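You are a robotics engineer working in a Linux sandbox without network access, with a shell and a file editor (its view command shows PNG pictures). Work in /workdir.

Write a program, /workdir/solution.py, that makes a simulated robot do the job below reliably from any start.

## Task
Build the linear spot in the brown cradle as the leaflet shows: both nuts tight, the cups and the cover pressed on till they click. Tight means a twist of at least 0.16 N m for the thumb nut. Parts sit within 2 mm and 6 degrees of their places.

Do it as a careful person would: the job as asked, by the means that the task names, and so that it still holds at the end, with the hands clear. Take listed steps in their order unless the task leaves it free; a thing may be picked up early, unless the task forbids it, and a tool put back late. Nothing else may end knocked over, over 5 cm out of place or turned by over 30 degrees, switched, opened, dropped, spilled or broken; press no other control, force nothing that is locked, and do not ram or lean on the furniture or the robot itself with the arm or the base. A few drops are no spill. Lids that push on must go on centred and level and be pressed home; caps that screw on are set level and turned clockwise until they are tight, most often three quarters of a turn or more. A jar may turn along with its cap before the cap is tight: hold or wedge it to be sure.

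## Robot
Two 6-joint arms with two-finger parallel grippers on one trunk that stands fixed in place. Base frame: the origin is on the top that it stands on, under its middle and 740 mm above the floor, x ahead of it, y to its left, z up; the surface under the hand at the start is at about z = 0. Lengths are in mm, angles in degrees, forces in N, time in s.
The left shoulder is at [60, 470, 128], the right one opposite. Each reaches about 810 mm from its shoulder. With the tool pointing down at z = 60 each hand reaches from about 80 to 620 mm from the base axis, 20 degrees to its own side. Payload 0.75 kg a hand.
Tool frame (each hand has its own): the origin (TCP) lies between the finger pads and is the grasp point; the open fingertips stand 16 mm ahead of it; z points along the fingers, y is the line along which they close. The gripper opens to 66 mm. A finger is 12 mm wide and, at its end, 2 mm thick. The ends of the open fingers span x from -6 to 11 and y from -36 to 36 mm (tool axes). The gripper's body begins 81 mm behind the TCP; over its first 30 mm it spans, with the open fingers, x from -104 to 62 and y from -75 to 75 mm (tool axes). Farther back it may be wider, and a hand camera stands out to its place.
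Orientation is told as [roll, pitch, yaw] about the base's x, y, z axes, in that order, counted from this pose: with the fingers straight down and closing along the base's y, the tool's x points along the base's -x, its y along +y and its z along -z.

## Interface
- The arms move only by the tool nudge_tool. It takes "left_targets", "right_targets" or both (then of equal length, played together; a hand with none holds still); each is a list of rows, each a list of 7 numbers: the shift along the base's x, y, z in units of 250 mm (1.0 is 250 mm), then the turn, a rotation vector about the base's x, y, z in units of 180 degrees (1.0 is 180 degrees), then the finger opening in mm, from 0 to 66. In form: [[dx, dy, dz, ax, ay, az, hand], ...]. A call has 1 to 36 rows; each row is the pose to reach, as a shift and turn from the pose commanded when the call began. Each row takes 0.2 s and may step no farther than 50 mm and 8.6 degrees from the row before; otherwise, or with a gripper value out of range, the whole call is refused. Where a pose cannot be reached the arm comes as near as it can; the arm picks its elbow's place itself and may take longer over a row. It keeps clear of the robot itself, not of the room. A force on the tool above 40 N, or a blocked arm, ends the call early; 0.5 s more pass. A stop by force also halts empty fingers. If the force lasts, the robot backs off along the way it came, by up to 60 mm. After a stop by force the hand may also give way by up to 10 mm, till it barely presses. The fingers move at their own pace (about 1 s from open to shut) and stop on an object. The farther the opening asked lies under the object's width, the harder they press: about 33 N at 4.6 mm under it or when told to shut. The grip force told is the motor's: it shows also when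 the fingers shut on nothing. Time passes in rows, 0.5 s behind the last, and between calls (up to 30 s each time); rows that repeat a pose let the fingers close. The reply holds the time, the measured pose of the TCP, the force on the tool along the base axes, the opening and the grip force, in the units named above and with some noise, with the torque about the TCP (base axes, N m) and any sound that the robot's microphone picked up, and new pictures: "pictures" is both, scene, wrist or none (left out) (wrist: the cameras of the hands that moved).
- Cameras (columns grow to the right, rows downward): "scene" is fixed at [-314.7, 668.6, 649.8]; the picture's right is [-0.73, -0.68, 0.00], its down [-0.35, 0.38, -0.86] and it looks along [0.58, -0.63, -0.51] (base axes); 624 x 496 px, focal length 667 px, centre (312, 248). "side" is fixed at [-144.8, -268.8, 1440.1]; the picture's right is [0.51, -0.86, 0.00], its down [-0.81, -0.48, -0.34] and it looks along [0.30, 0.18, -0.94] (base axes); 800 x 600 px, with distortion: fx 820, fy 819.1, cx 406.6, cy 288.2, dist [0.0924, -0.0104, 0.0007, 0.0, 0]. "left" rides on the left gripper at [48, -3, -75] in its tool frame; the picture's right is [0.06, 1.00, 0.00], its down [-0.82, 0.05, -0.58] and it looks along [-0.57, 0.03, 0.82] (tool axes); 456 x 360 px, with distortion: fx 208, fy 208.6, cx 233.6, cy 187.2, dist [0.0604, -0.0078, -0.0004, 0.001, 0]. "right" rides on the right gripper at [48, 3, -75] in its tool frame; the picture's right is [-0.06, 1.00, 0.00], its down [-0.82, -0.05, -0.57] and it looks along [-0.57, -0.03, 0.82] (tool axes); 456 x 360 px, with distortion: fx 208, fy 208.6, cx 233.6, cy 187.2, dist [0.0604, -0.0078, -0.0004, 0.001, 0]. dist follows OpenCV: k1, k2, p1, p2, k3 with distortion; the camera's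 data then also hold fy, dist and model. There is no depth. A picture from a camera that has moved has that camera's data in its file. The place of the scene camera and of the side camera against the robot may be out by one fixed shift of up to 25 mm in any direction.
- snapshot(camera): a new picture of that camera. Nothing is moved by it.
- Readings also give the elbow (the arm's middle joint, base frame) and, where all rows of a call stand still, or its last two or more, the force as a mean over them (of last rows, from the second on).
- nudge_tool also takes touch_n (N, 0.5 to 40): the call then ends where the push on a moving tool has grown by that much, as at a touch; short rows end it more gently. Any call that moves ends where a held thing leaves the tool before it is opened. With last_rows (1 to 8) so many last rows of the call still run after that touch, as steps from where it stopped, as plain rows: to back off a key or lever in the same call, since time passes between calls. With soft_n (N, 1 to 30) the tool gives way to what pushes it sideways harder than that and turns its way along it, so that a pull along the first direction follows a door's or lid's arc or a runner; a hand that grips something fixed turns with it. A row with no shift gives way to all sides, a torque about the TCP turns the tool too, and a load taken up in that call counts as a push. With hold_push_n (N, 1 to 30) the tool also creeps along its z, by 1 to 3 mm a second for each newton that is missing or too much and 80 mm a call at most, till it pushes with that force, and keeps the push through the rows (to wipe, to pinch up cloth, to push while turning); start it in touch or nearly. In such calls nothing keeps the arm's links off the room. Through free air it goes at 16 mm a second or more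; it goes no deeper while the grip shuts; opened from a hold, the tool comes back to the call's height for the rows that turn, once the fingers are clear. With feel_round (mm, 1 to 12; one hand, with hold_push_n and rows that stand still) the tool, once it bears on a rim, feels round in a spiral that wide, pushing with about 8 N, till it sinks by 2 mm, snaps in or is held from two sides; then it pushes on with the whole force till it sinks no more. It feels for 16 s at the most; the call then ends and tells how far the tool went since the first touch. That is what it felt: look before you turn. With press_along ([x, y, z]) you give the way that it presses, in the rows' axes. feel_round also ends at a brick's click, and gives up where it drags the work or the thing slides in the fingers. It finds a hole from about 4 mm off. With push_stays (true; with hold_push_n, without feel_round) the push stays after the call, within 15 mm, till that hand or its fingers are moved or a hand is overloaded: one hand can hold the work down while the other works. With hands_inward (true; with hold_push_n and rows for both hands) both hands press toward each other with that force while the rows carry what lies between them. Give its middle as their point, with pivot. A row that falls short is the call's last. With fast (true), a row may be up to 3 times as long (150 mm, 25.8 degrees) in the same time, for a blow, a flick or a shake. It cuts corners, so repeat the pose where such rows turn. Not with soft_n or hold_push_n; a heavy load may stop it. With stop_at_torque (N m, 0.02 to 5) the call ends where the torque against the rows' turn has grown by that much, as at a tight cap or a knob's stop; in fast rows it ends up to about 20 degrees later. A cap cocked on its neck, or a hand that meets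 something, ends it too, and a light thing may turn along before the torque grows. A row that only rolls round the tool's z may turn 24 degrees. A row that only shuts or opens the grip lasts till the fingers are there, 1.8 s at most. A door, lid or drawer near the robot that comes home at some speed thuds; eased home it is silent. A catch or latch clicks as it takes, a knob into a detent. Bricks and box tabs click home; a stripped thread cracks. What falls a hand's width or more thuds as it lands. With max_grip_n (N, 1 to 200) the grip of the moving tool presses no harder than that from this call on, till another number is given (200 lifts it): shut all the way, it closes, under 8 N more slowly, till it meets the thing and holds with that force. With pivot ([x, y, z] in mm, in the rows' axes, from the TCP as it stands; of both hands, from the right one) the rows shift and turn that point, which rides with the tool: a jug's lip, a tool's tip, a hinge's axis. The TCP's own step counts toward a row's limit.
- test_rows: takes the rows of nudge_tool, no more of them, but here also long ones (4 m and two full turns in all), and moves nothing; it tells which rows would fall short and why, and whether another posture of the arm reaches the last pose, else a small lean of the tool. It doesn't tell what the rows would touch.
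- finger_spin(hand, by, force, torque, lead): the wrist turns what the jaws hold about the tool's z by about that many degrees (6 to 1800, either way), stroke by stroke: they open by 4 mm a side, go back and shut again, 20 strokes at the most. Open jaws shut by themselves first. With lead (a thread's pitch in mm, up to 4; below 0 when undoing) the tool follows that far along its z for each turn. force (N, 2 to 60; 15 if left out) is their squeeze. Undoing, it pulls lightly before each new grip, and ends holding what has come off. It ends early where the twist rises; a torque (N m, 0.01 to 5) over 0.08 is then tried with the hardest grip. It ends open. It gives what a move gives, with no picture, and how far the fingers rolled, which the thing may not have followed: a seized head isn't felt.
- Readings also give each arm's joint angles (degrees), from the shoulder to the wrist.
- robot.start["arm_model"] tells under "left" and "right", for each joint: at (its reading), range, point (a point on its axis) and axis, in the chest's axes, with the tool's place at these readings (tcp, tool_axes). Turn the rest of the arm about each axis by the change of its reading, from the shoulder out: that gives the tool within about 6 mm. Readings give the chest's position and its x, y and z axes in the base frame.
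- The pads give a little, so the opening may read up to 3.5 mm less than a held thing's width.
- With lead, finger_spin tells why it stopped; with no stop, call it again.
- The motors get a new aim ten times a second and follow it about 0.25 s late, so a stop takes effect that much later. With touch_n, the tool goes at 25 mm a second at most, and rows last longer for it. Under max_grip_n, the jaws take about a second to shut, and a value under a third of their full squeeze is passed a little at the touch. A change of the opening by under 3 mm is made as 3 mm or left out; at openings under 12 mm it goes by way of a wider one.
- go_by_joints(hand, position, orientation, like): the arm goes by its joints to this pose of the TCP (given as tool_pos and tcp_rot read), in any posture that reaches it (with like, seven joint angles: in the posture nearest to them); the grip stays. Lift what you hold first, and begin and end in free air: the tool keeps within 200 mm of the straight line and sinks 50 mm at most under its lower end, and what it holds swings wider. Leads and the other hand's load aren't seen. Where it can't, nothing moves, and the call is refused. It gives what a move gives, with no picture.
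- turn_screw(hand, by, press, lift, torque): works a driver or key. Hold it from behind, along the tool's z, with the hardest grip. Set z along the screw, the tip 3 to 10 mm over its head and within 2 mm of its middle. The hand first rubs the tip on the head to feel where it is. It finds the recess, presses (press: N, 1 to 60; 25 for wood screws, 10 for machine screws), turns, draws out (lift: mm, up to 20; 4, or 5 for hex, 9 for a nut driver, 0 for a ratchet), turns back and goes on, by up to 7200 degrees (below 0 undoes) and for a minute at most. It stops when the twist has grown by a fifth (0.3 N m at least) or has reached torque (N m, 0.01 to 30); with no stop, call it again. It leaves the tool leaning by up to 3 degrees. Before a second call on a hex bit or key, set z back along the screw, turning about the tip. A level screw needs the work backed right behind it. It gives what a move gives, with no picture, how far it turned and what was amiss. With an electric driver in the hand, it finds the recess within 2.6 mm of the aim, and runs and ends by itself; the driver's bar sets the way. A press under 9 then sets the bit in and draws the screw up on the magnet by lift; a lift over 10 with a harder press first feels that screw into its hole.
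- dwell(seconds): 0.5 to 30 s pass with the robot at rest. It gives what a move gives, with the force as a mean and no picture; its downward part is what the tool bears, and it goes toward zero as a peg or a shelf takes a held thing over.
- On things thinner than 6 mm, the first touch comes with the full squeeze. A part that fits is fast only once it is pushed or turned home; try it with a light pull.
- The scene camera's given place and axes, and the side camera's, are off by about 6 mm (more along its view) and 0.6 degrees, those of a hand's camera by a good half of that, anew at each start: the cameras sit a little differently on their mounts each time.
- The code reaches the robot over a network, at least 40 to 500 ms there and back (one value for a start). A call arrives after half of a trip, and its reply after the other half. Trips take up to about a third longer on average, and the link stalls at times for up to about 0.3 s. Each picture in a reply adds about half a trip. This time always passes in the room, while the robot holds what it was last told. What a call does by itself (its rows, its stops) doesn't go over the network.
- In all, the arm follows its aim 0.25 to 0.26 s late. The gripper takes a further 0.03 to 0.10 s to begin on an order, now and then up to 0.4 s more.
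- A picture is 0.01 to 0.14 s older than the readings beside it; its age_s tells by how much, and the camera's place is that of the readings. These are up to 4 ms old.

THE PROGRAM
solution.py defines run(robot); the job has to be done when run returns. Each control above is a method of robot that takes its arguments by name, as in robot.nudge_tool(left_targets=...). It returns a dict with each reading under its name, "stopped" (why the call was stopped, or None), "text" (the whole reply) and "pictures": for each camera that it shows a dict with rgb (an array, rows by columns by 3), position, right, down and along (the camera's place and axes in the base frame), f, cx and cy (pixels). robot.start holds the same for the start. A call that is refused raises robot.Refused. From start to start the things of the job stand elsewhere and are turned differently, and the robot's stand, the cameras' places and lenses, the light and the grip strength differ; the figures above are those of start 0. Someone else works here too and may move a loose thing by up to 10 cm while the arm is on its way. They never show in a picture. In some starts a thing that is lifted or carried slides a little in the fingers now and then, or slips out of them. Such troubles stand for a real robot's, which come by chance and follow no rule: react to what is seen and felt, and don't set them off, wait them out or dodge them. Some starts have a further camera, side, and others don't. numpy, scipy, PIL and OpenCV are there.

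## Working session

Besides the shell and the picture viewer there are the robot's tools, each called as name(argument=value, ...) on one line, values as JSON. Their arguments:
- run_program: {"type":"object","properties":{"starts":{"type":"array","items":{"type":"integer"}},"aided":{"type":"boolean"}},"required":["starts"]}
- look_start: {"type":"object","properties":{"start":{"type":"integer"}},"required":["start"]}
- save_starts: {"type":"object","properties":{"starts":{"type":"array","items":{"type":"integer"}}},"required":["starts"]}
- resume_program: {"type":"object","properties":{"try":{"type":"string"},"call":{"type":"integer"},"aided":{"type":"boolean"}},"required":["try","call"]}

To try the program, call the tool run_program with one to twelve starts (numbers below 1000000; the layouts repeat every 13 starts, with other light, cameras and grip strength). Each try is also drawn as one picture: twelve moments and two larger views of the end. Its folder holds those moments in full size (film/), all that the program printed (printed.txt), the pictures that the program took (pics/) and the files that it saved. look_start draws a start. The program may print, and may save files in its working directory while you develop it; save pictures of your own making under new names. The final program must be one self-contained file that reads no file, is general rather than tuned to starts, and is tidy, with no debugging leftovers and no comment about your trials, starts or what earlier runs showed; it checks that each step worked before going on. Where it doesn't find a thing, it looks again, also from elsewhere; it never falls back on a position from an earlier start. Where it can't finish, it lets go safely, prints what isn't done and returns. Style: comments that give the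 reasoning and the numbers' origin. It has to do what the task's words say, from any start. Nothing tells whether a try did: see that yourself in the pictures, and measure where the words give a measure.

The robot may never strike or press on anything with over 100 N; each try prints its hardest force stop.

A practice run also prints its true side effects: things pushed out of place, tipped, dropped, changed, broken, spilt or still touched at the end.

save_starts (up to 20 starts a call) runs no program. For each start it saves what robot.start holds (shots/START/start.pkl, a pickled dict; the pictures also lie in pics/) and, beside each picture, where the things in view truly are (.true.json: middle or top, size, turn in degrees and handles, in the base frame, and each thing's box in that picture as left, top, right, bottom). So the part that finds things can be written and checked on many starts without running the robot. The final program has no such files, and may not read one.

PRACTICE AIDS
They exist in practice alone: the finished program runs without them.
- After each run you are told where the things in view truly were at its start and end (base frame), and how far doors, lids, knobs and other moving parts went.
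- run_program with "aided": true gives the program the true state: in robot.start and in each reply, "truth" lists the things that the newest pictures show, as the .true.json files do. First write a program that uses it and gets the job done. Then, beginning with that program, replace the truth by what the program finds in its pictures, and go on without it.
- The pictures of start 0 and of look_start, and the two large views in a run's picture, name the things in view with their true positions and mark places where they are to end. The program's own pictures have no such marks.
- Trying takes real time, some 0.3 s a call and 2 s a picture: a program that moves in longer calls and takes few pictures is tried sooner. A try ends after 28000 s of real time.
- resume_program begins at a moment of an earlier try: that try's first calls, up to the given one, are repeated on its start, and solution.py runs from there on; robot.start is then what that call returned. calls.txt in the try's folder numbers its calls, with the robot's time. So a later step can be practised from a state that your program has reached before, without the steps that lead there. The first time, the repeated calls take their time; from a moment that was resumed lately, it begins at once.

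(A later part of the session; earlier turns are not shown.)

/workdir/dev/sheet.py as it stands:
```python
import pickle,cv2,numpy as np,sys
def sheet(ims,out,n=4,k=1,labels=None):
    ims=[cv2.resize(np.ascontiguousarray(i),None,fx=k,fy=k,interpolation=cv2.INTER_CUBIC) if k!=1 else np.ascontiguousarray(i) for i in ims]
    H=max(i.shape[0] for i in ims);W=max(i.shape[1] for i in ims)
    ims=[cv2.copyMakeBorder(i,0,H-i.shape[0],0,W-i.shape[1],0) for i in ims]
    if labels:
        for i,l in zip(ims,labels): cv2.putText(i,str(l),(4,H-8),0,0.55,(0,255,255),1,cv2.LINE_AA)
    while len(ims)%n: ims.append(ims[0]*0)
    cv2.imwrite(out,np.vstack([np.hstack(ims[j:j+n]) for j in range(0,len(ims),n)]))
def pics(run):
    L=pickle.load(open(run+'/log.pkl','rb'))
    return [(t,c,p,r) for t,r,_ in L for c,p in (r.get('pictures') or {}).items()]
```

run_program(starts=[0,5,7])

```text
start 0: the program ran to its end; ended at 255 s after 93 calls; force stops 0; side effects: none; picture: runs/006_start0/film.png
truly, at the start (base frame, mm): heat sink middle [77.0, 219.0, 27.0], turned 77.0 degrees; copper bar middle [220.0, 327.0, 2.0], turned -98.0 degrees; led strip middle [362.0, 295.0, 15.0], turned -90.0 degrees; lens carrier middle [450.0, 237.0, 4.0], turned 155.0 degrees; spring clip middle [563.0, -363.0, 8.0], turned 99.0 degrees; spring clip middle [292.0, -386.0, 8.0], turned -79.0 degrees; cell lens middle [113.0, -3.0, 8.0], turned -161.0 degrees; cell lens middle [256.0, -12.0, 8.0], turned -151.0 degrees; cell lens middle [467.0, -465.0, 8.0], turned 14.0 degrees; cell lens middle [462.0, 24.0, 8.0], turned -163.0 degrees; thumb nut middle [268.0, 160.0, 7.0], turned 98.0 degrees; thumb nut middle [434.0, 72.0, 7.0], turned 114.0 degrees; glare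 cup middle [491.0, -43.0, 10.0], turned -69.0 degrees; glare cup middle [385.0, -164.0, 10.0], turned -94.0 degrees; glare cup middle [219.0, -342.0, 10.0], turned 174.0 degrees; glare cup middle [325.0, -279.0, 10.0], turned 169.0 degrees
truly, at the end (base frame, mm): heat sink middle [77.0, 219.0, 27.0], turned 77.0 degrees; copper bar middle [220.0, 327.0, 2.0], turned -98.0 degrees; led strip middle [362.0, 295.0, 15.0], turned -90.0 degrees; lens carrier middle [450.0, 237.0, 4.0], turned 155.0 degrees; spring clip middle [563.0, -363.0, 8.0], turned 99.0 degrees; spring clip middle [292.0, -386.0, 8.0], turned -79.0 degrees; cell lens middle [113.0, -3.0, 8.0], turned -161.0 degrees; cell lens middle [256.0, -12.0, 8.0], turned -151.0 degrees; cell lens middle [467.0, -465.0, 8.0], turned 14.0 degrees; thumb nut middle [268.0, 160.0, 7.0], turned 98.0 degrees; thumb nut middle [434.0, 72.0, 7.0], turned 114.0 degrees; glare cup middle [491.0, -43.0, 10.0], turned -69.0 degrees; glare cup middle [385.0, -164.0, 10.0], turned -94.0 degrees; glare cup middle [219.0, -342.0, 10.0], turned 174.0 degrees; glare cup middle [325.0, -279.0, 10.0], turned 169.0 degrees; glare cup middle [265.0, -178.0, 10.0], turned -26.0 degrees

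start 5: the program ran to its end; ended at 254 s after 93 calls; force stops 0; side effects: none; picture: runs/006_start5/film.png
truly, at the start (base frame, mm): heat sink middle [162.0, 276.0, 27.0], turned 46.0 degrees; copper bar middle [326.0, 271.0, 16.0], turned -100.0 degrees; led strip middle [412.0, 245.0, 15.0], turned -90.0 degrees; lens carrier middle [517.0, 329.0, 4.0], turned 54.0 degrees; spring clip middle [308.0, -382.0, 8.0], turned 87.0 degrees; spring clip middle [455.0, -307.0, 8.0], turned 124.0 degrees; cell lens middle [434.0, -202.0, 8.0], turned 164.0 degrees; cell lens middle [435.0, 85.0, 8.0], turned 49.0 degrees; cell lens middle [507.0, -40.0, 8.0], turned -160.0 degrees; cell lens middle [324.0, -452.0, 8.0], turned 79.0 degrees; cell lens middle [392.0, -304.0, 8.0], turned -52.0 degrees; thumb nut middle [314.0, -196.0, 7.0], turned -1.0 degrees; thumb nut middle [449.0, -79.0, 7.0], turned -86.0 degrees; glare cup middle [280.0, -145.0, 10.0], turned -150.0 degrees; glare cup middle [516.0, -110.0, 10.0], turned 127.0 degrees; glare cup middle [197.0, -412.0, 10.0], turned -90.0 degrees
truly, at the end (base frame, mm): heat sink middle [162.0, 276.0, 27.0], turned 46.0 degrees; copper bar middle [326.0, 271.0, 16.0], turned -100.0 degrees; led strip middle [412.0, 245.0, 15.0], turned -90.0 degrees; lens carrier middle [517.0, 329.0, 4.0], turned 54.0 degrees; spring clip middle [308.0, -382.0, 8.0], turned 87.0 degrees; spring clip middle [455.0, -307.0, 8.0], turned 124.0 degrees; cell lens middle [434.0, -202.0, 8.0], turned 164.0 degrees; cell lens middle [435.0, 85.0, 8.0], turned 49.0 degrees; cell lens middle [507.0, -40.0, 8.0], turned -160.0 degrees; cell lens middle [324.0, -452.0, 8.0], turned 79.0 degrees; cell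 lens middle [392.0, -304.0, 8.0], turned -52.0 degrees; thumb nut middle [314.0, -196.0, 7.0], turned -1.0 degrees; thumb nut middle [449.0, -79.0, 7.0], turned -86.0 degrees; glare cup middle [280.0, -145.0, 10.0], turned -150.0 degrees; glare cup middle [516.0, -110.0, 10.0], turned 127.0 degrees; glare cup middle [197.0, -412.0, 10.0], turned -90.0 degrees

start 7: the program ran to its end; ended at 265 s after 93 calls; force stops 0; side effects: none; picture: runs/006_start7/film.png
truly, at the start (base frame, mm): heat sink middle [243.0, 317.0, 27.0], turned 79.0 degrees; copper bar middle [335.0, 349.0, 16.0], turned -90.0 degrees; led strip middle [450.0, 363.0, 11.0], turned -76.0 degrees; lens carrier middle [544.0, 417.0, 4.0], turned 92.0 degrees; spring clip middle [211.0, -202.0, 8.0], turned 43.0 degrees; spring clip middle [286.0, -214.0, 8.0], turned -64.0 degrees; cell lens middle [456.0, 213.0, 8.0], turned 145.0 degrees; cell lens middle [279.0, 101.0, 8.0], turned 160.0 degrees; cell lens middle [214.0, -19.0, 8.0], turned 175.0 degrees; cell lens middle [303.0, -377.0, 8.0], turned 169.0 degrees; cell lens middle [141.0, -334.0, 8.0], turned -73.0 degrees; thumb nut middle [293.0, -74.0, 7.0], turned 117.0 degrees; thumb nut middle [225.0, -64.0, 7.0], turned -23.0 degrees; glare cup middle [141.0, 25.0, 10.0], turned 139.0 degrees; glare cup middle [500.0, -96.0, 10.0], turned 17.0 degrees; glare cup middle [512.0, 48.0, 10.0], turned -90.0 degrees
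truly, at the end (base frame, mm): heat sink middle [243.0, 317.0, 27.0], turned 79.0 degrees; copper bar middle [335.0, 349.0, 16.0], turned -90.0 degrees; led strip middle [450.0, 363.0, 11.0], turned -76.0 degrees; lens carrier middle [544.0, 417.0, 4.0], turned 92.0 degrees; spring clip middle [211.0, -202.0, 8.0], turned 43.0 degrees; spring clip middle [286.0, -214.0, 8.0], turned -64.0 degrees; cell lens middle [456.0, 213.0, 8.0], turned 145.0 degrees; cell lens middle [279.0, 101.0, 8.0], turned 160.0 degrees; cell lens middle [214.0, -19.0, 8.0], turned 175.0 degrees; cell lens middle [303.0, -377.0, 8.0], turned 169.0 degrees; cell lens middle [141.0, -334.0, 8.0], turned -73.0 degrees; thumb nut middle [293.0, -74.0, 7.0], turned 117.0 degrees; thumb nut middle [225.0, -64.0, 7.0], turned -23.0 degrees; glare cup middle [141.0, 25.0, 10.0], turned 139.0 degrees; glare cup middle [500.0, -96.0, 10.0], turned 17.0 degrees; glare cup middle [512.0, 48.0, 10.0], turned -90.0 degrees
```

```bash
cd /workdir/dev; python3 - <<'E'
from sheet import *
P=pics('../runs/006_start0')
F=[x for x in P if x[0]=='finger']
print([x[3][x[1]+'_grip_width'] for x in F])
sheet([(255*(p['rgb'][:,:,::-1]/255.)**.6).astype(np.uint8) for t,c,p,r in [F[0],F[2],F[3],F[5]]],'v/a.png',2,k=2)
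E
```

```text
[66.0, 44.9, 30.0, 20.1, 9.9, 0.0, 66.0, 66.0, 44.9, 30.0, 20.1, 9.9, 0.0, 66.0]
```

View /workdir/dev/v/a.png

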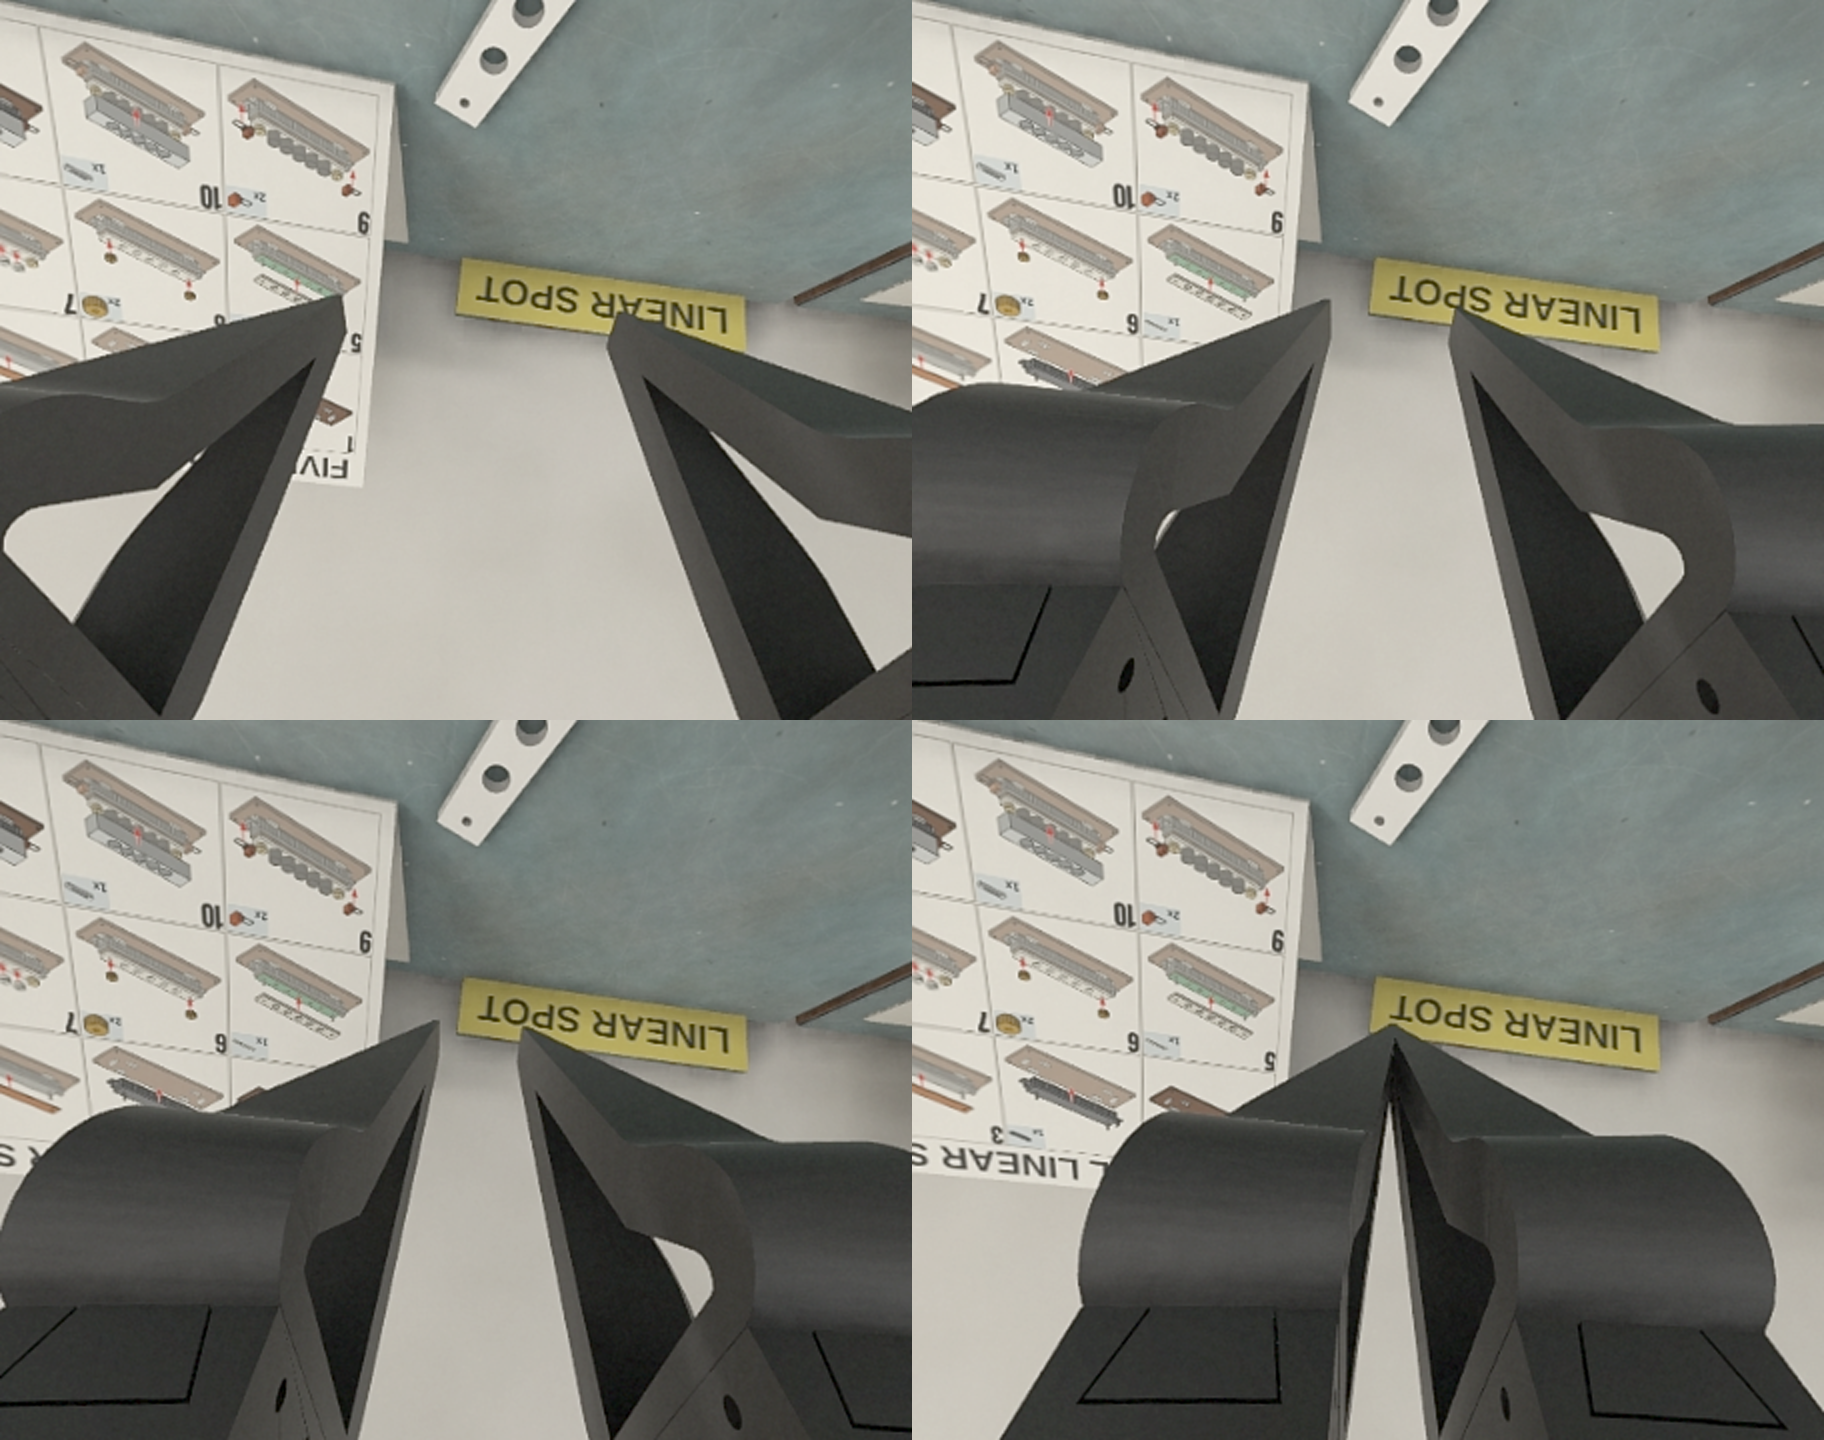

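```bash
mkdir -p /workdir/dev/src; cd /workdir/dev; cat > src/a_geom.py <<'E'
import math

import cv2
import numpy as np
from scipy.spatial.transform import Rotation

# --------------------------------------------------------------------------------------
# Rigid poses: 4 x 4 matrices in mm. A twist is (shift in mm, rotation vector in radians).
# --------------------------------------------------------------------------------------
DEG = math.pi / 180
UP = np.array([0.0, 0.0, 1.0])


def unit(v):
    v = np.asarray(v, float)
    return v / np.maximum(np.linalg.norm(v, axis=-1, keepdims=True), 1e-12)


def wrap(angle, period=2 * math.pi):
    return (angle + period / 2) % period - period / 2


def shift(x, y=0.0, z=0.0):
    pose = np.eye(4)
    pose[:3, 3] = x if np.ndim(x) else (x, y, z)
    return pose


def turn(axis, angle):
    i, j = {'x': (1, 2), 'y': (2, 0), 'z': (0, 1)}[axis]
    pose = np.eye(4)
    pose[i, i] = pose[j, j] = math.cos(angle)
    pose[j, i] = math.sin(angle)
    pose[i, j] = -pose[j, i]
    return pose


def lying(x, y, yaw, z=0.0):
    return shift(x, y, z) @ turn('z', yaw)


def yaw_of(pose):
    return math.atan2(pose[1, 0], pose[0, 0])


def inverse(pose):
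    out = np.eye(4)
    out[:3, :3] = pose[:3, :3].T
    out[:3, 3] = -out[:3, :3] @ pose[:3, 3]
    return out


def carry(pose, points):
    return np.asarray(points, float) @ pose[:3, :3].T + pose[:3, 3]


def from_twist(twist):
    pose = shift(twist[:3])
    pose[:3, :3] = cv2.Rodrigues(np.array(twist[3:], float))[0]
    return pose


def to_twist(pose):
    return np.r_[pose[:3, 3], Rotation.from_matrix(pose[:3, :3]).as_rotvec()]


def adjoint(pose):
    """Turns a twist in the pose's own axes into the same motion in the outer axes."""
    rot = pose[:3, :3]
    out = np.kron(np.eye(2), rot)
    out[:3, 3:] = np.cross(pose[:3, 3], rot.T).T
    return out


def spread(mm, degrees):
    """Covariance of a pose from its standard errors, one for all axes or one for each."""
    return np.diag(np.r_[np.broadcast_to(mm, 3), np.broadcast_to(degrees, 3) * DEG] ** 2)

E
cat > src/b_vision.py <<'E'

# --------------------------------------------------------------------------------------
# Shapes: the edges that a part shows and the solids with which it hides others.
# --------------------------------------------------------------------------------------
class Shape:
    """Each edge sample holds its point, its tangent, the two faces that meet there (as vectors
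    across them), the radius by which the edge is rounded, and a weight."""

    def __init__(self):
        self.edges = np.zeros((0, 14))
        self.walls = []                     # upright cylinders: x, y, z0, z1, radius, weight
        self.solids = []                    # pose, half sizes, is it round

    def _add(self, points, tangents, face_a, face_b, radius, weight):
        ones = np.ones((len(points), 1))
        rows = np.hstack([points, ones * tangents, ones * face_a, ones * face_b,
                          ones * radius, ones * weight])
        self.edges = np.vstack([self.edges, rows])
        return self

    def line(self, a, b, face_a, face_b, radius=0.0, weight=1.0):
        a, b = np.array(a, float), np.array(b, float)
        length = np.linalg.norm(b - a)
        # Corners blur, so the samples keep off them; long edges need fewer per mm.
        count = max(1, int(1.9 * length ** 0.62 - 1.3))
        margin = min(0.35, 1.3 / length)
        at = margin + (1 - 2 * margin) * (np.arange(count)[:, None] + 0.5) / count
        return self._add(a + at * (b - a), (b - a) / length, face_a, face_b, radius, weight)

    def ring(self, centre, radius, flat, wall, rounded=0.0, weight=1.0):
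        """A level circle. Its flat face runs `flat` mm outward, its wall `wall` mm upward."""
        count = int(10.3 + 2.1 * radius)
        angle = (np.arange(count) + 0.5) * 2 * math.pi / count
        out = np.c_[np.cos(angle), np.sin(angle), np.zeros(count)]
        points = centre + out * (radius + np.sign(flat) * rounded) + UP * np.sign(wall) * rounded
        return self._add(points, np.cross(UP, out), out * flat, UP * wall, rounded, weight)

    def outline_of(self, x0, x1, y0, y1, z, flat, wall, rounded=0.0, weight=1.0):
        """A level rectangle, with faces as for a ring."""
        grow = np.sign(flat) * rounded
        z = z + np.sign(wall) * rounded
        corners = np.array([[x0 - grow, y0 - grow, z], [x1 + grow, y0 - grow, z],
                            [x1 + grow, y1 + grow, z], [x0 - grow, y1 + grow, z]])
        for a, b in zip(corners, np.roll(corners, -1, 0)):
            self.line(a, b, np.cross(unit(b - a), UP) * flat, UP * wall, rounded, weight)
        return self

    def solid(self, x0, x1, y0, y1, z0, z1, is_round=False):
        low, high = np.array([x0, y0, z0], float), np.array([x1, y1, z1], float)
        self.solids.append((shift((low + high) / 2), (high - low) / 2, is_round))
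        return self

    def box(self, x0, x1, y0, y1, z0, z1, rounded=0.0, top=1.0, foot=0.5, upright=0.5):
        width, height = min(x1 - x0, y1 - y0), z1 - z0
        self.outline_of(x0, x1, y0, y1, z1, -width, -height, rounded, top)
        if foot:
            self.outline_of(x0, x1, y0, y1, z0, -width, height, rounded, foot)
        if upright and height > 5:
            for x, dx in ((x0 + rounded, x1 - x0), (x1 - rounded, x0 - x1)):
                for y, dy in ((y0 + rounded, y1 - y0), (y1 - rounded, y0 - y1)):
                    self.line((x, y, z0), (x, y, z1), (dx, 0, 0), (0, dy, 0), rounded, upright)
        r = rounded
        return self.solid(x0 + r, x1 - r, y0 + r, y1 - r, z0 + r, z1 - r)

    def post(self, x, y, radius, z0, z1, rounded=0.0, top=1.0, foot=0.5, wall=1.0):
        if top:
            self.ring((x, y, z1), radius, -radius, z0 - z1, rounded, top)
        if foot:
            self.ring((x, y, z0), radius, -radius, z1 - z0, rounded, foot)
        if wall:
            self.walls.append((x, y, z0, z1, radius, wall))
        r = radius - rounded
        return self.solid(x - r, x + r, y - r, y + r, z0 + rounded, z1 - rounded, True)

    def join(self, other, pose=np.eye(4), weight=1.0):
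        """Adds another upright shape; with no weight it only hides things."""
        if weight:
            rows = other.edges.copy()
            rows[:, :12] = (rows[:, :12].reshape(-1, 3) @ pose[:3, :3].T).reshape(-1, 12)
            rows[:, :3] += pose[:3, 3]
            rows[:, 13] *= weight
            self.edges = np.vstack([self.edges, rows])
            for x, y, z0, z1, radius, wall in other.walls:
                x, y, z = carry(pose, (x, y, z0))
                self.walls.append((x, y, z, z + z1 - z0, radius, wall * weight))
        self.solids += [(pose @ at, half, is_round) for at, half, is_round in other.solids]
        return self

    def hides(self, points, eye, grow=-0.15):
        """Which points lie behind a solid, with the solids grown by so many mm."""
        hidden = np.zeros(len(points), bool)
        for pose, half, is_round in self.solids:
            start = (points - pose[:3, 3]) @ pose[:3, :3]
            way = (eye - points) @ pose[:3, :3] + 1e-9
            half = np.maximum(half + grow, 0.01)
            near, far = (-half - start) / way, (half - start) / way
            enter, leave = np.minimum(near, far).max(1), np.maximum(near, far).min(1)
            if is_round:
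                a = (way[:, :2] ** 2).sum(1)
                b = (way[:, :2] * start[:, :2]).sum(1)
                root = b * b - a * ((start[:, :2] ** 2).sum(1) - half[0] ** 2)
                root = np.sqrt(np.maximum(root, 0))
                enter, leave = np.maximum(enter, (-b - root) / a), np.minimum(leave, (root - b) / a)
            hidden |= np.maximum(enter, 0) < np.minimum(leave, 1)
        return hidden

    def facing(self, eye):
        """The edge samples for one eye: points, tangents, the way across them, how far the two
        faces run that way, and weights. Rounded edges show only where they are the outline."""
        rows = [self.edges]
        for x, y, z0, z1, radius, weight in self.walls:
            toward = math.atan2(eye[1] - y, eye[0] - x)
            graze = math.acos(min(1.0, radius / max(math.hypot(eye[0] - x, eye[1] - y), 1e-6)))
            count = max(1, int((z1 - z0) / 2.3))
            for angle in (toward + graze, toward - graze):
                out = np.array([math.cos(angle), math.sin(angle), 0.0]) * radius
                wall = np.tile(np.r_[out + (x, y, 0), UP, -out, -out, 0.0, weight], (count, 1))
                wall[:, 2] = z0 + (z1 - z0) * (np.arange(count) + 0.5) / count
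                rows.append(wall)
        rows = np.vstack(rows)
        points, tangents, radius = rows[:, :3], rows[:, 3:6], rows[:, 12]
        across = np.cross(tangents, unit(eye - points))
        weights = rows[:, 13] * (np.linalg.norm(across, axis=1) > 0.25)
        across = unit(across)
        across *= np.where((across * rows[:, 6:9]).sum(1) < 0, -1.0, 1.0)[:, None]
        runs = np.c_[(across * rows[:, 6:9]).sum(1), (across * rows[:, 9:12]).sum(1)]
        crease = runs[:, 1] < 0
        points = points - across * (radius * ~crease)[:, None]
        return points, tangents, across, runs, weights * ~(crease & (radius > 0))


# --------------------------------------------------------------------------------------
# Pictures and the fitting of shapes to them.
# --------------------------------------------------------------------------------------
class Picture:
    def __init__(self, data):
        self.rgb = np.asarray(data['rgb'], np.float32)
        self.height, self.width = self.rgb.shape[:2]
        self.focal = np.array([data['f'], data.get('fy', data['f'])], float)
        self.centre = np.array([data['cx'], data['cy']], float) - PIXEL_MIDDLE
        self.dist = np.array(data.get('dist', np.zeros(5)), float)
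        self.told = shift(np.array(data['position'], float))
        axes = np.array([data['right'], data['down'], data['along']], float).T
        self.told[:3, :3] = Rotation.from_matrix(axes).as_matrix()
        self.pose = self.told
        self.clear = np.ones((self.height, self.width), bool)

    def project(self, points):
        """Pixels of points in the camera's axes, by OpenCV's lens model."""
        flat = points[..., :2] / np.maximum(points[..., 2:], 1e-3)
        x, y = flat[..., 0], flat[..., 1]
        r2 = np.minimum(x * x + y * y, 3.5)         # the polynomial folds back beyond the corners
        k1, k2, p1, p2, k3 = self.dist
        radial = 1 + r2 * (k1 + r2 * (k2 + r2 * k3))
        bent = np.stack([x * radial + 2 * p1 * x * y + p2 * (r2 + 2 * x * x),
                         y * radial + 2 * p2 * x * y + p1 * (r2 + 2 * y * y)], -1)
        return np.where(points[..., 2:] > 5, np.clip(bent * self.focal + self.centre, -1e4, 1e4), -1e4)

    def shows(self, pixels, border=3):
        x, y = np.round(pixels[..., 0]).astype(int), np.round(pixels[..., 1]).astype(int)
        inside = (x >= border) & (y >= border) & (x < self.width - border) & (y < self.height - border)
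        return inside & self.clear[np.where(inside, y, 0), np.where(inside, x, 0)]

    def sample(self, pixels, image=None):
        image = self.rgb if image is None else image
        return cv2.remap(image, pixels.astype(np.float32), None, cv2.INTER_CUBIC,
                         borderMode=cv2.BORDER_REPLICATE)


class Marks:
    """The edge samples of a shape that a picture should show, and the edges found near them."""
    STEP = 0.5

    def __init__(self, picture, seen, shape, cover=None):
        self.picture = picture
        eye = inverse(seen)[:3, 3]
        points, tangents, across, runs, weights = shape.facing(eye)
        pixels = picture.project(carry(seen, points))
        index = np.nonzero((weights > 0) & picture.shows(pixels))[0]
        hidden = shape.hides(points[index], eye)
        if cover is not None:
            hidden |= cover.hides(points[index], eye, 1.5)
        index = index[~hidden]
        points, pixels, runs = points[index], pixels[index], runs[index]
        along = unit(picture.project(carry(seen, points + 0.1 * tangents[index])) - pixels)
        normals = np.c_[-along[:, 1], along[:, 0]]
        gain = ((picture.project(carry(seen, points + 0.1 * across[index])) - pixels) * normals).sum(1) / 0.1
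        normals *= np.where(gain < 0, -1.0, 1.0)[:, None]
        # A face seen nearly edge-on merges with its neighbour's edge: creases beside it are
        # dropped and outlines count for less.
        narrow = np.abs(runs * gain[:, None]).min(1) < 2.0
        weights = weights[index] * np.where(narrow, 0.4 * (runs[:, 1] >= 0), 1.0)
        keep = weights > 0
        self.index, self.points, self.pixels = index[keep], points[keep], pixels[keep]
        self.normals, self.weights = normals[keep], weights[keep]

    def search(self, reach):
        """Finds the colour steps within so many pixels across each sample."""
        offsets = np.arange(-reach - 1, reach + 1.01, self.STEP)
        along = np.c_[self.normals[:, 1], -self.normals[:, 0]][:, None]
        line = self.pixels[:, None] + offsets[None, :, None] * self.normals[:, None]
        profile = sum(self.picture.sample(line + k * along) for k in (-0.8, 0, 0.8)) / 3
        # Steps count against the local brightness, so that dark parts weigh like bright ones.
        step = np.linalg.norm(profile[:, 2:] - profile[:, :-2], axis=2)
        strength = step / (profile[:, 1:-1].mean(2) + 40)
        before, here, after = step[:, :-2], step[:, 1:-1], step[:, 2:]
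        peak = (here > before) & (here >= after) & self.picture.shows(line[:, 2:-2], 2)
        self.offsets = offsets[2:-2] + self.STEP * 0.5 * (before - after) / np.minimum(before - 2 * here + after, -1e-6)
        strength = strength[:, 1:-1] * peak
        self.strength = strength * (strength > 0.06)

    def match(self, seen, scale):
        """Residuals to the likeliest step of each sample, and how far to trust them."""
        moved = ((self.picture.project(carry(seen, self.points)) - self.pixels) * self.normals).sum(1)
        gaps = self.offsets - moved[:, None]
        merit = self.strength / (self.strength + 0.25) * np.exp(-0.5 * (gaps / (1.5 * scale + 0.5)) ** 2)
        rows, best = np.arange(len(gaps)), merit.argmax(1)
        gap, strength = gaps[rows, best], self.strength[rows, best]
        trust = strength ** 2 / (strength ** 2 + 0.15 ** 2) / (1 + (gap / scale) ** 2) ** 2
        return np.where(strength > 0, gap, 0.0), np.where(strength > 0, trust, 0.0)

    def slopes(self, seen):
        """Pixels across the edge for each unit of the shape's own twist."""
        local = carry(seen, self.points)
        pull = self.normals * self.picture.focal / local[:, 2:]
        pull = np.c_[pull, -(pull * local[:, :2]).sum(1) / local[:, 2]] @ seen[:3, :3]
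        return np.c_[pull, np.cross(self.points, pull)]


class Fit:
    """Fits a shape's pose to pictures. `views` are pairs of a picture and its camera's pose in
    the frame of `guess`; `doubt` is the guess's covariance; `cover` (in that frame) hides."""
    PIXEL_ERROR = 0.5       # per sample; neighbours err together, so above the bare noise

    def __init__(self, views, shape, guess, doubt, reaches=(5, 2.5, 1.5), cover=None):
        prior = np.linalg.inv(doubt)
        self.pose, self.info = guess, np.zeros((6, 6))
        self.count = self.score = 0.0
        for reach in reaches:
            hide = None if cover is None else Shape().join(cover, inverse(self.pose), 0)
            marks = [(Marks(picture, inverse(camera) @ self.pose, shape, hide), inverse(camera))
                     for picture, camera in views]
            marks = [(mark, eye) for mark, eye in marks if len(mark.points)]
            if not marks:
                break
            for mark, _ in marks:
                mark.search(reach + 1)
            for scale in np.geomspace(reach * 0.7, max(0.6, reach * 0.3), 5):
                self.info, push, found = np.zeros((6, 6)), np.zeros(6), 0.0
                for mark, eye in marks:
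                    gap, trust = mark.match(eye @ self.pose, scale)
                    slopes = mark.slopes(eye @ self.pose)
                    weighted = slopes.T * (trust * mark.weights / self.PIXEL_ERROR ** 2)
                    self.info += weighted @ slopes
                    push += weighted @ gap
                    found += mark.weights @ ((np.abs(gap) < 0.9) & (trust > 0.03))
                push -= prior @ to_twist(inverse(guess) @ self.pose)
                self.pose = self.pose @ from_twist(np.linalg.solve(self.info + prior, push))
            self.count = sum(mark.weights.sum() for mark, _ in marks)
            self.score = found / self.count
        self.doubt = np.linalg.inv(self.info + prior)

E
cat > dv.py <<'E'
import sys,os,pickle,glob
HERE=os.path.dirname(os.path.abspath(__file__))
PIXEL_MIDDLE=0.5
for f in sorted(glob.glob(HERE+'/src/[a-f]_*.py')): exec(compile(open(f).read(),f,'exec'))
from sheet import sheet,pics
import lib0
def draw(pic,seen,shape,k=3,crop=None,cover=None,gamma=1,im=None):
    if im is None: im=cv2.resize((255*(pic.rgb[:,:,::-1]/255)**gamma).astype(np.uint8),None,fx=k,fy=k,interpolation=cv2.INTER_CUBIC)
    m=Marks(pic,seen,shape,cover)
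    if len(m.points):
        m.search(3);gap,tr=m.match(seen,.7)
        for p,g,t in zip(m.pixels,gap,tr):
            cv2.circle(im,tuple(np.round(((p+.5)*k-.5)*8).astype(int)),9,(0,255,0) if (abs(g)<.9 and t>.03) else (255,0,255),-1,cv2.LINE_AA,3)
    if crop and len(m.points):
        lo=np.maximum(((m.pixels.min(0)-crop)*k).astype(int),0);hi=((m.pixels.max(0)+crop)*k).astype(int)
        im=im[lo[1]:hi[1],lo[0]:hi[0]]
    return im
def shapefit(make,par,free,obs,its=4,reach=(4,2.5,1.5,1.5),doubt=spread(30,10),tie=None,verbose=True):
    """obs: list of [pic, seen]; fits params 'free' and a pose per picture."""
    par=dict(par)
    for rc in reach:
        sh=make(**par);n=len(free);H=np.eye(n)*1e-2;g=np.zeros(n);tot=0;ss=0
        alt=[make(**{**par,k:par[k]+1e-4}) for k in free]
        for o in obs:
            pic=o[0];d=o[2] if len(o)>2 else doubt
            f=Fit([(pic,np.eye(4))],sh,o[1],d,(rc,));seen=f.pose
            if len(o)<=2:o[1]=seen
            m=Marks(pic,seen,sh)
            if len(m.points)<10: continue
            m.search(rc+1);gap,tr=m.match(seen,max(.6,rc*.5));A=m.slopes(seen);w=tr*m.weights/.25
            eye=inverse(seen)[:3,3];B=np.zeros((len(gap),n));P0=sh.facing(eye)[0]
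            for j,s2 in enumerate(alt):
                P1=s2.facing(eye)[0]
                if P1.shape==P0.shape:B[:,j]=(np.clip((P1-P0)[m.index]/1e-4,-5,5)*A[:,:3]).sum(1)
            AW=A.T*w;pr=np.linalg.inv(d);S=np.linalg.inv(AW@A+pr);C=AW@B
            ga=AW@gap-(pr@to_twist(inverse(o[1])@seen))
            H+=(B.T*w)@B-C.T@S@C;g+=(B.T*w)@gap-C.T@S@ga;tot+=w.sum();ss+=w@gap**2
        dx=np.linalg.solve(H,g)
        for k,d in zip(free,dx):par[k]+=d
    sd=np.sqrt(np.diag(np.linalg.inv(H)))
    if verbose:print('rms %.3f'%np.sqrt(ss/tot),' '.join('%s=%.2f(%.2f)'%(k,par[k],s) for k,s in zip(free,sd)))
    return par
E
cat > fitcradle.py <<'E'
from dv import *
def cradle(L=145,W=45,H=8,r=1.2,sx=84,sl=12,sy0=21.5,sy1=27.5,ex0=115,ex1=121,el=15,sh=16,c=3,cz=3,foot=.4):
    s=Shape().box(-L,L,-W,W,0,H,r,foot=foot,upright=0)
    def stop(half,a,b):
        t=Shape().outline_of(-half,half,a,b,sh,-5,-4)
        t.edges=t.edges[:0]
        t.line((-half,a,sh),(half,a,sh),(0,b-a,0),(0,-c,-cz))
        t.line((-half,b,sh),(half,b,sh),(0,a-b,0),(0,0,H-sh))
        for x in(-half,half): t.line((x,a,sh),(x,b,sh),(-x,0,0),(0,0,H-sh))
        t.line((-half,a-c,sh-cz),(half,a-c,sh-cz),(0,c,cz),(0,0,H-sh+cz),weight=.3)
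        t.line((-half,a-c,H),(half,a-c,H),(0,b-a,0),(0,0,sh-H),weight=.2)
        t.line((-half,b,H),(half,b,H),(0,a-b,0),(0,0,sh-H),weight=.2)
        return t.solid(-half,half,a,b,H,sh).solid(-half,half,a-c,b,H,sh-cz)
    for k in(0,1):
        for x in(-sx,sx): s.join(stop(sl,sy0,sy1),turn('z',k*math.pi)@shift(x,0,0))
        s.join(stop(el,ex0,ex1),turn('z',(k+.5)*math.pi))
    return s
if __name__=='__main__':
    P=pics('../runs/003_start0')
    # rough BA on blob centres
    from scipy.optimize import least_squares
    # cradle frame: x = base +y, y = base -x
    ob={0:dict(s_mp=(95,84),s_pp=(408,69),s_pm=(367,146),a_mp=(154,106),a_mm=(168,145),e_m=(132,128),a_pp=(334,100),a_pm=(321,142),e_p=(364,121)),
        1:dict(s_pp=(179,33),s_pm=(311,60),e_p=(247,90),a_pp=(208,130),a_pm=(271,142),a_mp=(201,244),a_mm=(236,249),e_m=(217,257)),
        25:dict(s_mp=(80,31),s_pp=(431,67),s_mm=(116,122),s_pm=(373,142),e_m=(124,94),a_mp=(157,72),a_mm=(167,121),a_pp=(358,91),e_p=(378,117),a_pm=(332,134)),
        26:dict(s_mp=(312,53),s_mm=(179,66),e_m=(238,100),a_mp=(273,144),a_mm=(210,149),a_pm=(230,261),a_pp=(267,260),e_p=(248,271))}
    C=lying(335,-18,90*DEG)
    def pt(k,x):
        sg=[1 if c=='p' else -1 for c in k[2:]]
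        return {'s':lambda:(sg[0]*138,sg[1]*x[0],8),'a':lambda:(sg[0]*x[1],sg[1]*x[2],x[4]),'e':lambda:(sg[0]*x[3],0,x[4])}[k[0]]()
    pc={i:Picture(P[i][2]) for i in ob}
    def res(x):
        r=[]
        for n,(i,o) in enumerate(ob.items()):
            seen=inverse(pc[i].pose)@C@from_twist(x[5+6*n:11+6*n])
            r+=[(pc[i].project(carry(seen,pt(k,x)))-uv) for k,uv in o.items()]
        return np.concatenate(r)
    s=least_squares(res,np.r_[38,84,24,118,16,np.zeros(24)]);print(np.round(s.x[:5],1),np.round(s.fun.reshape(-1,2),0).tolist())
    print(np.round(s.x[5:].reshape(-1,6)*[1,1,1,57.3,57.3,57.3],1))
    x=s.x
    obs=[[pc[i],inverse(pc[i].pose)@C@from_twist(s.x[5+6*n:11+6*n])] for n,i in enumerate(ob)]
    par=dict(L=145,W=x[0]+7,H=8,r=1.2,sx=x[1],sl=12,sy0=x[2]-3,sy1=x[2]+3,ex0=x[3]-3,ex1=x[3]+3,el=15,sh=x[4],c=2,cz=3)
    par=shapefit(cradle,par,['W','sx','sl','sy0','sy1','ex0','ex1','el','sh'],obs,reach=(4,3,2.5,1.5,1.5))
    pickle.dump(par,open('cr.pkl','wb'))
    sheet([draw(p,s,cradle(**par),3,8) for p,s in obs[:3:2]],'v/a.png',1)
E
python3 fitcradle.py
```

```text
[ 39.4  84.5  23.2 117.8  18.3] [[1.0, 1.0], [0.0, 0.0], [-1.0, 1.0], [-1.0, 0.0], [0.0, -0.0], [-1.0, -1.0], [1.0, -1.0], [-0.0, -0.0], [0.0, -0.0], [3.0, 2.0], [4.0, -3.0], [-2.0, 0.0], [-2.0, 2.0], [-4.0, -2.0], [-0.0, 1.0], [-0.0, -1.0], [-1.0, 1.0], [-0.0, 0.0], [1.0, 1.0], [3.0, 1.0], [-4.0, 1.0], [-1.0, 0.0], [-0.0, -1.0], [-0.0, -0.0], [1.0, -1.0], [1.0, -0.0], [0.0, 0.0], [-3.0, 1.0], [-3.0, -3.0], [3.0, 1.0], [1.0, 2.0], [2.0, -2.0], [0.0, -2.0], [-0.0, 1.0], [1.0, 1.0]]
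[[  9.9  -9.9   3.7  -0.2  -2.9  -3.2]
 [  4.2   6.5 -14.1   1.4  -0.9  -4.4]
 [ 12.9  15.2   4.1   2.6  -0.8   1.7]
 [ 10.8  11.6   3.6   6.   -2.7   0.9]]
rms 0.326 W=45.66(0.07) sx=83.80(0.09) sl=11.68(0.07) sy0=20.56(0.07) sy1=26.87(0.09) ex0=114.61(0.12) ex1=120.77(0.09) el=14.50(0.12) sh=19.79(0.11)
```

View /workdir/dev/v/a.png

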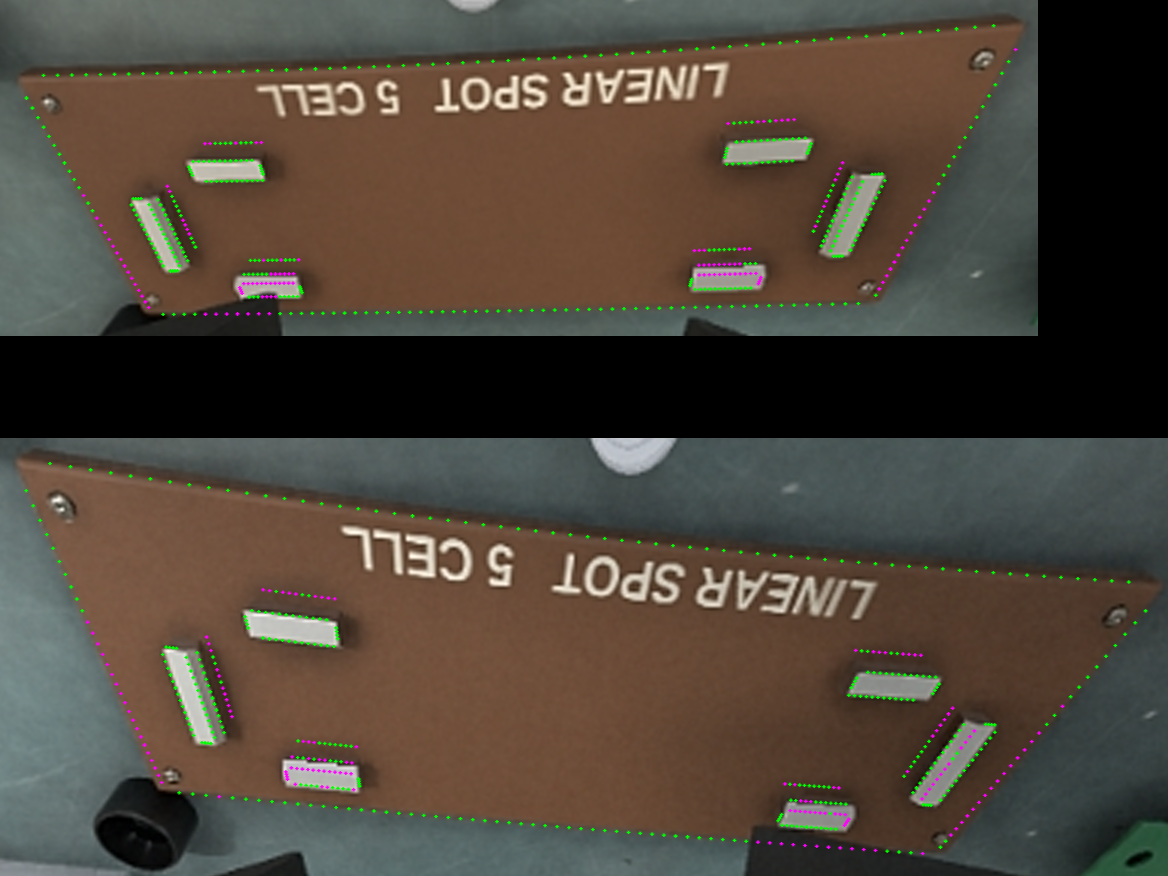

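```bash
cd /workdir/dev; python3 - <<'E'
import re
s=open('fitcradle.py').read()
s=s.replace("def cradle(L=145,W=45,","def cradle(L=145,W=45,W1=45,").replace("box(-L,L,-W,W,","box(-L,L,-W,W1,")
s=s.replace("(sg[0]*138,sg[1]*x[0],8)","(sg[0]*138,sg[1]*x[0]+x[-1],8)").replace("np.zeros(24)]","np.zeros(25)]").replace("s.x[5:].reshape","s.x[5:-1].reshape").replace("np.round(s.x[:5],1),","np.round(s.x[:5],1),s.x[-1],")
s=s.replace("W=x[0]+7,","W=x[0]+7-x[-1],W1=x[0]+7+x[-1],").replace("['W','sx'","['W','W1','sx'")
open('fitcradle.py','w').write(s)
E
python3 fitcradle.py
```

```text
[ 37.4  85.9  23.1 118.9  14. ] 4.730516116472862 [[0.0, 0.0], [-0.0, 0.0], [1.0, -1.0], [-0.0, 0.0], [-0.0, -0.0], [-0.0, -1.0], [0.0, -0.0], [0.0, 0.0], [-1.0, 0.0], [0.0, 1.0], [1.0, -0.0], [0.0, -1.0], [-0.0, 0.0], [-1.0, -0.0], [0.0, -0.0], [-0.0, 0.0], [-0.0, 0.0], [-0.0, -0.0], [0.0, 0.0], [0.0, -0.0], [-0.0, -0.0], [0.0, 1.0], [0.0, -0.0], [-1.0, 1.0], [-0.0, -1.0], [-1.0, -0.0], [0.0, 1.0], [0.0, -0.0], [0.0, 0.0], [0.0, 0.0], [-0.0, 0.0], [-0.0, -0.0], [0.0, -0.0], [-1.0, -1.0], [1.0, 1.0]]
[[  9.6 -12.6   5.3  -2.7  -2.6  -3.6]
 [  5.5   4.3  -7.8  -3.8  -1.9  -4.7]
 [ 13.6  12.4   5.5   0.   -0.4   1.5]
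 [  9.2   9.1   9.3   1.2  -1.7   1.2]]
rms 0.214 W=38.67(0.11) W1=49.00(0.07) sx=86.11(0.08) sl=12.19(0.06) sy0=20.54(0.06) sy1=26.75(0.06) ex0=117.00(0.11) ex1=122.96(0.08) el=14.22(0.08) sh=14.07(0.11)
```

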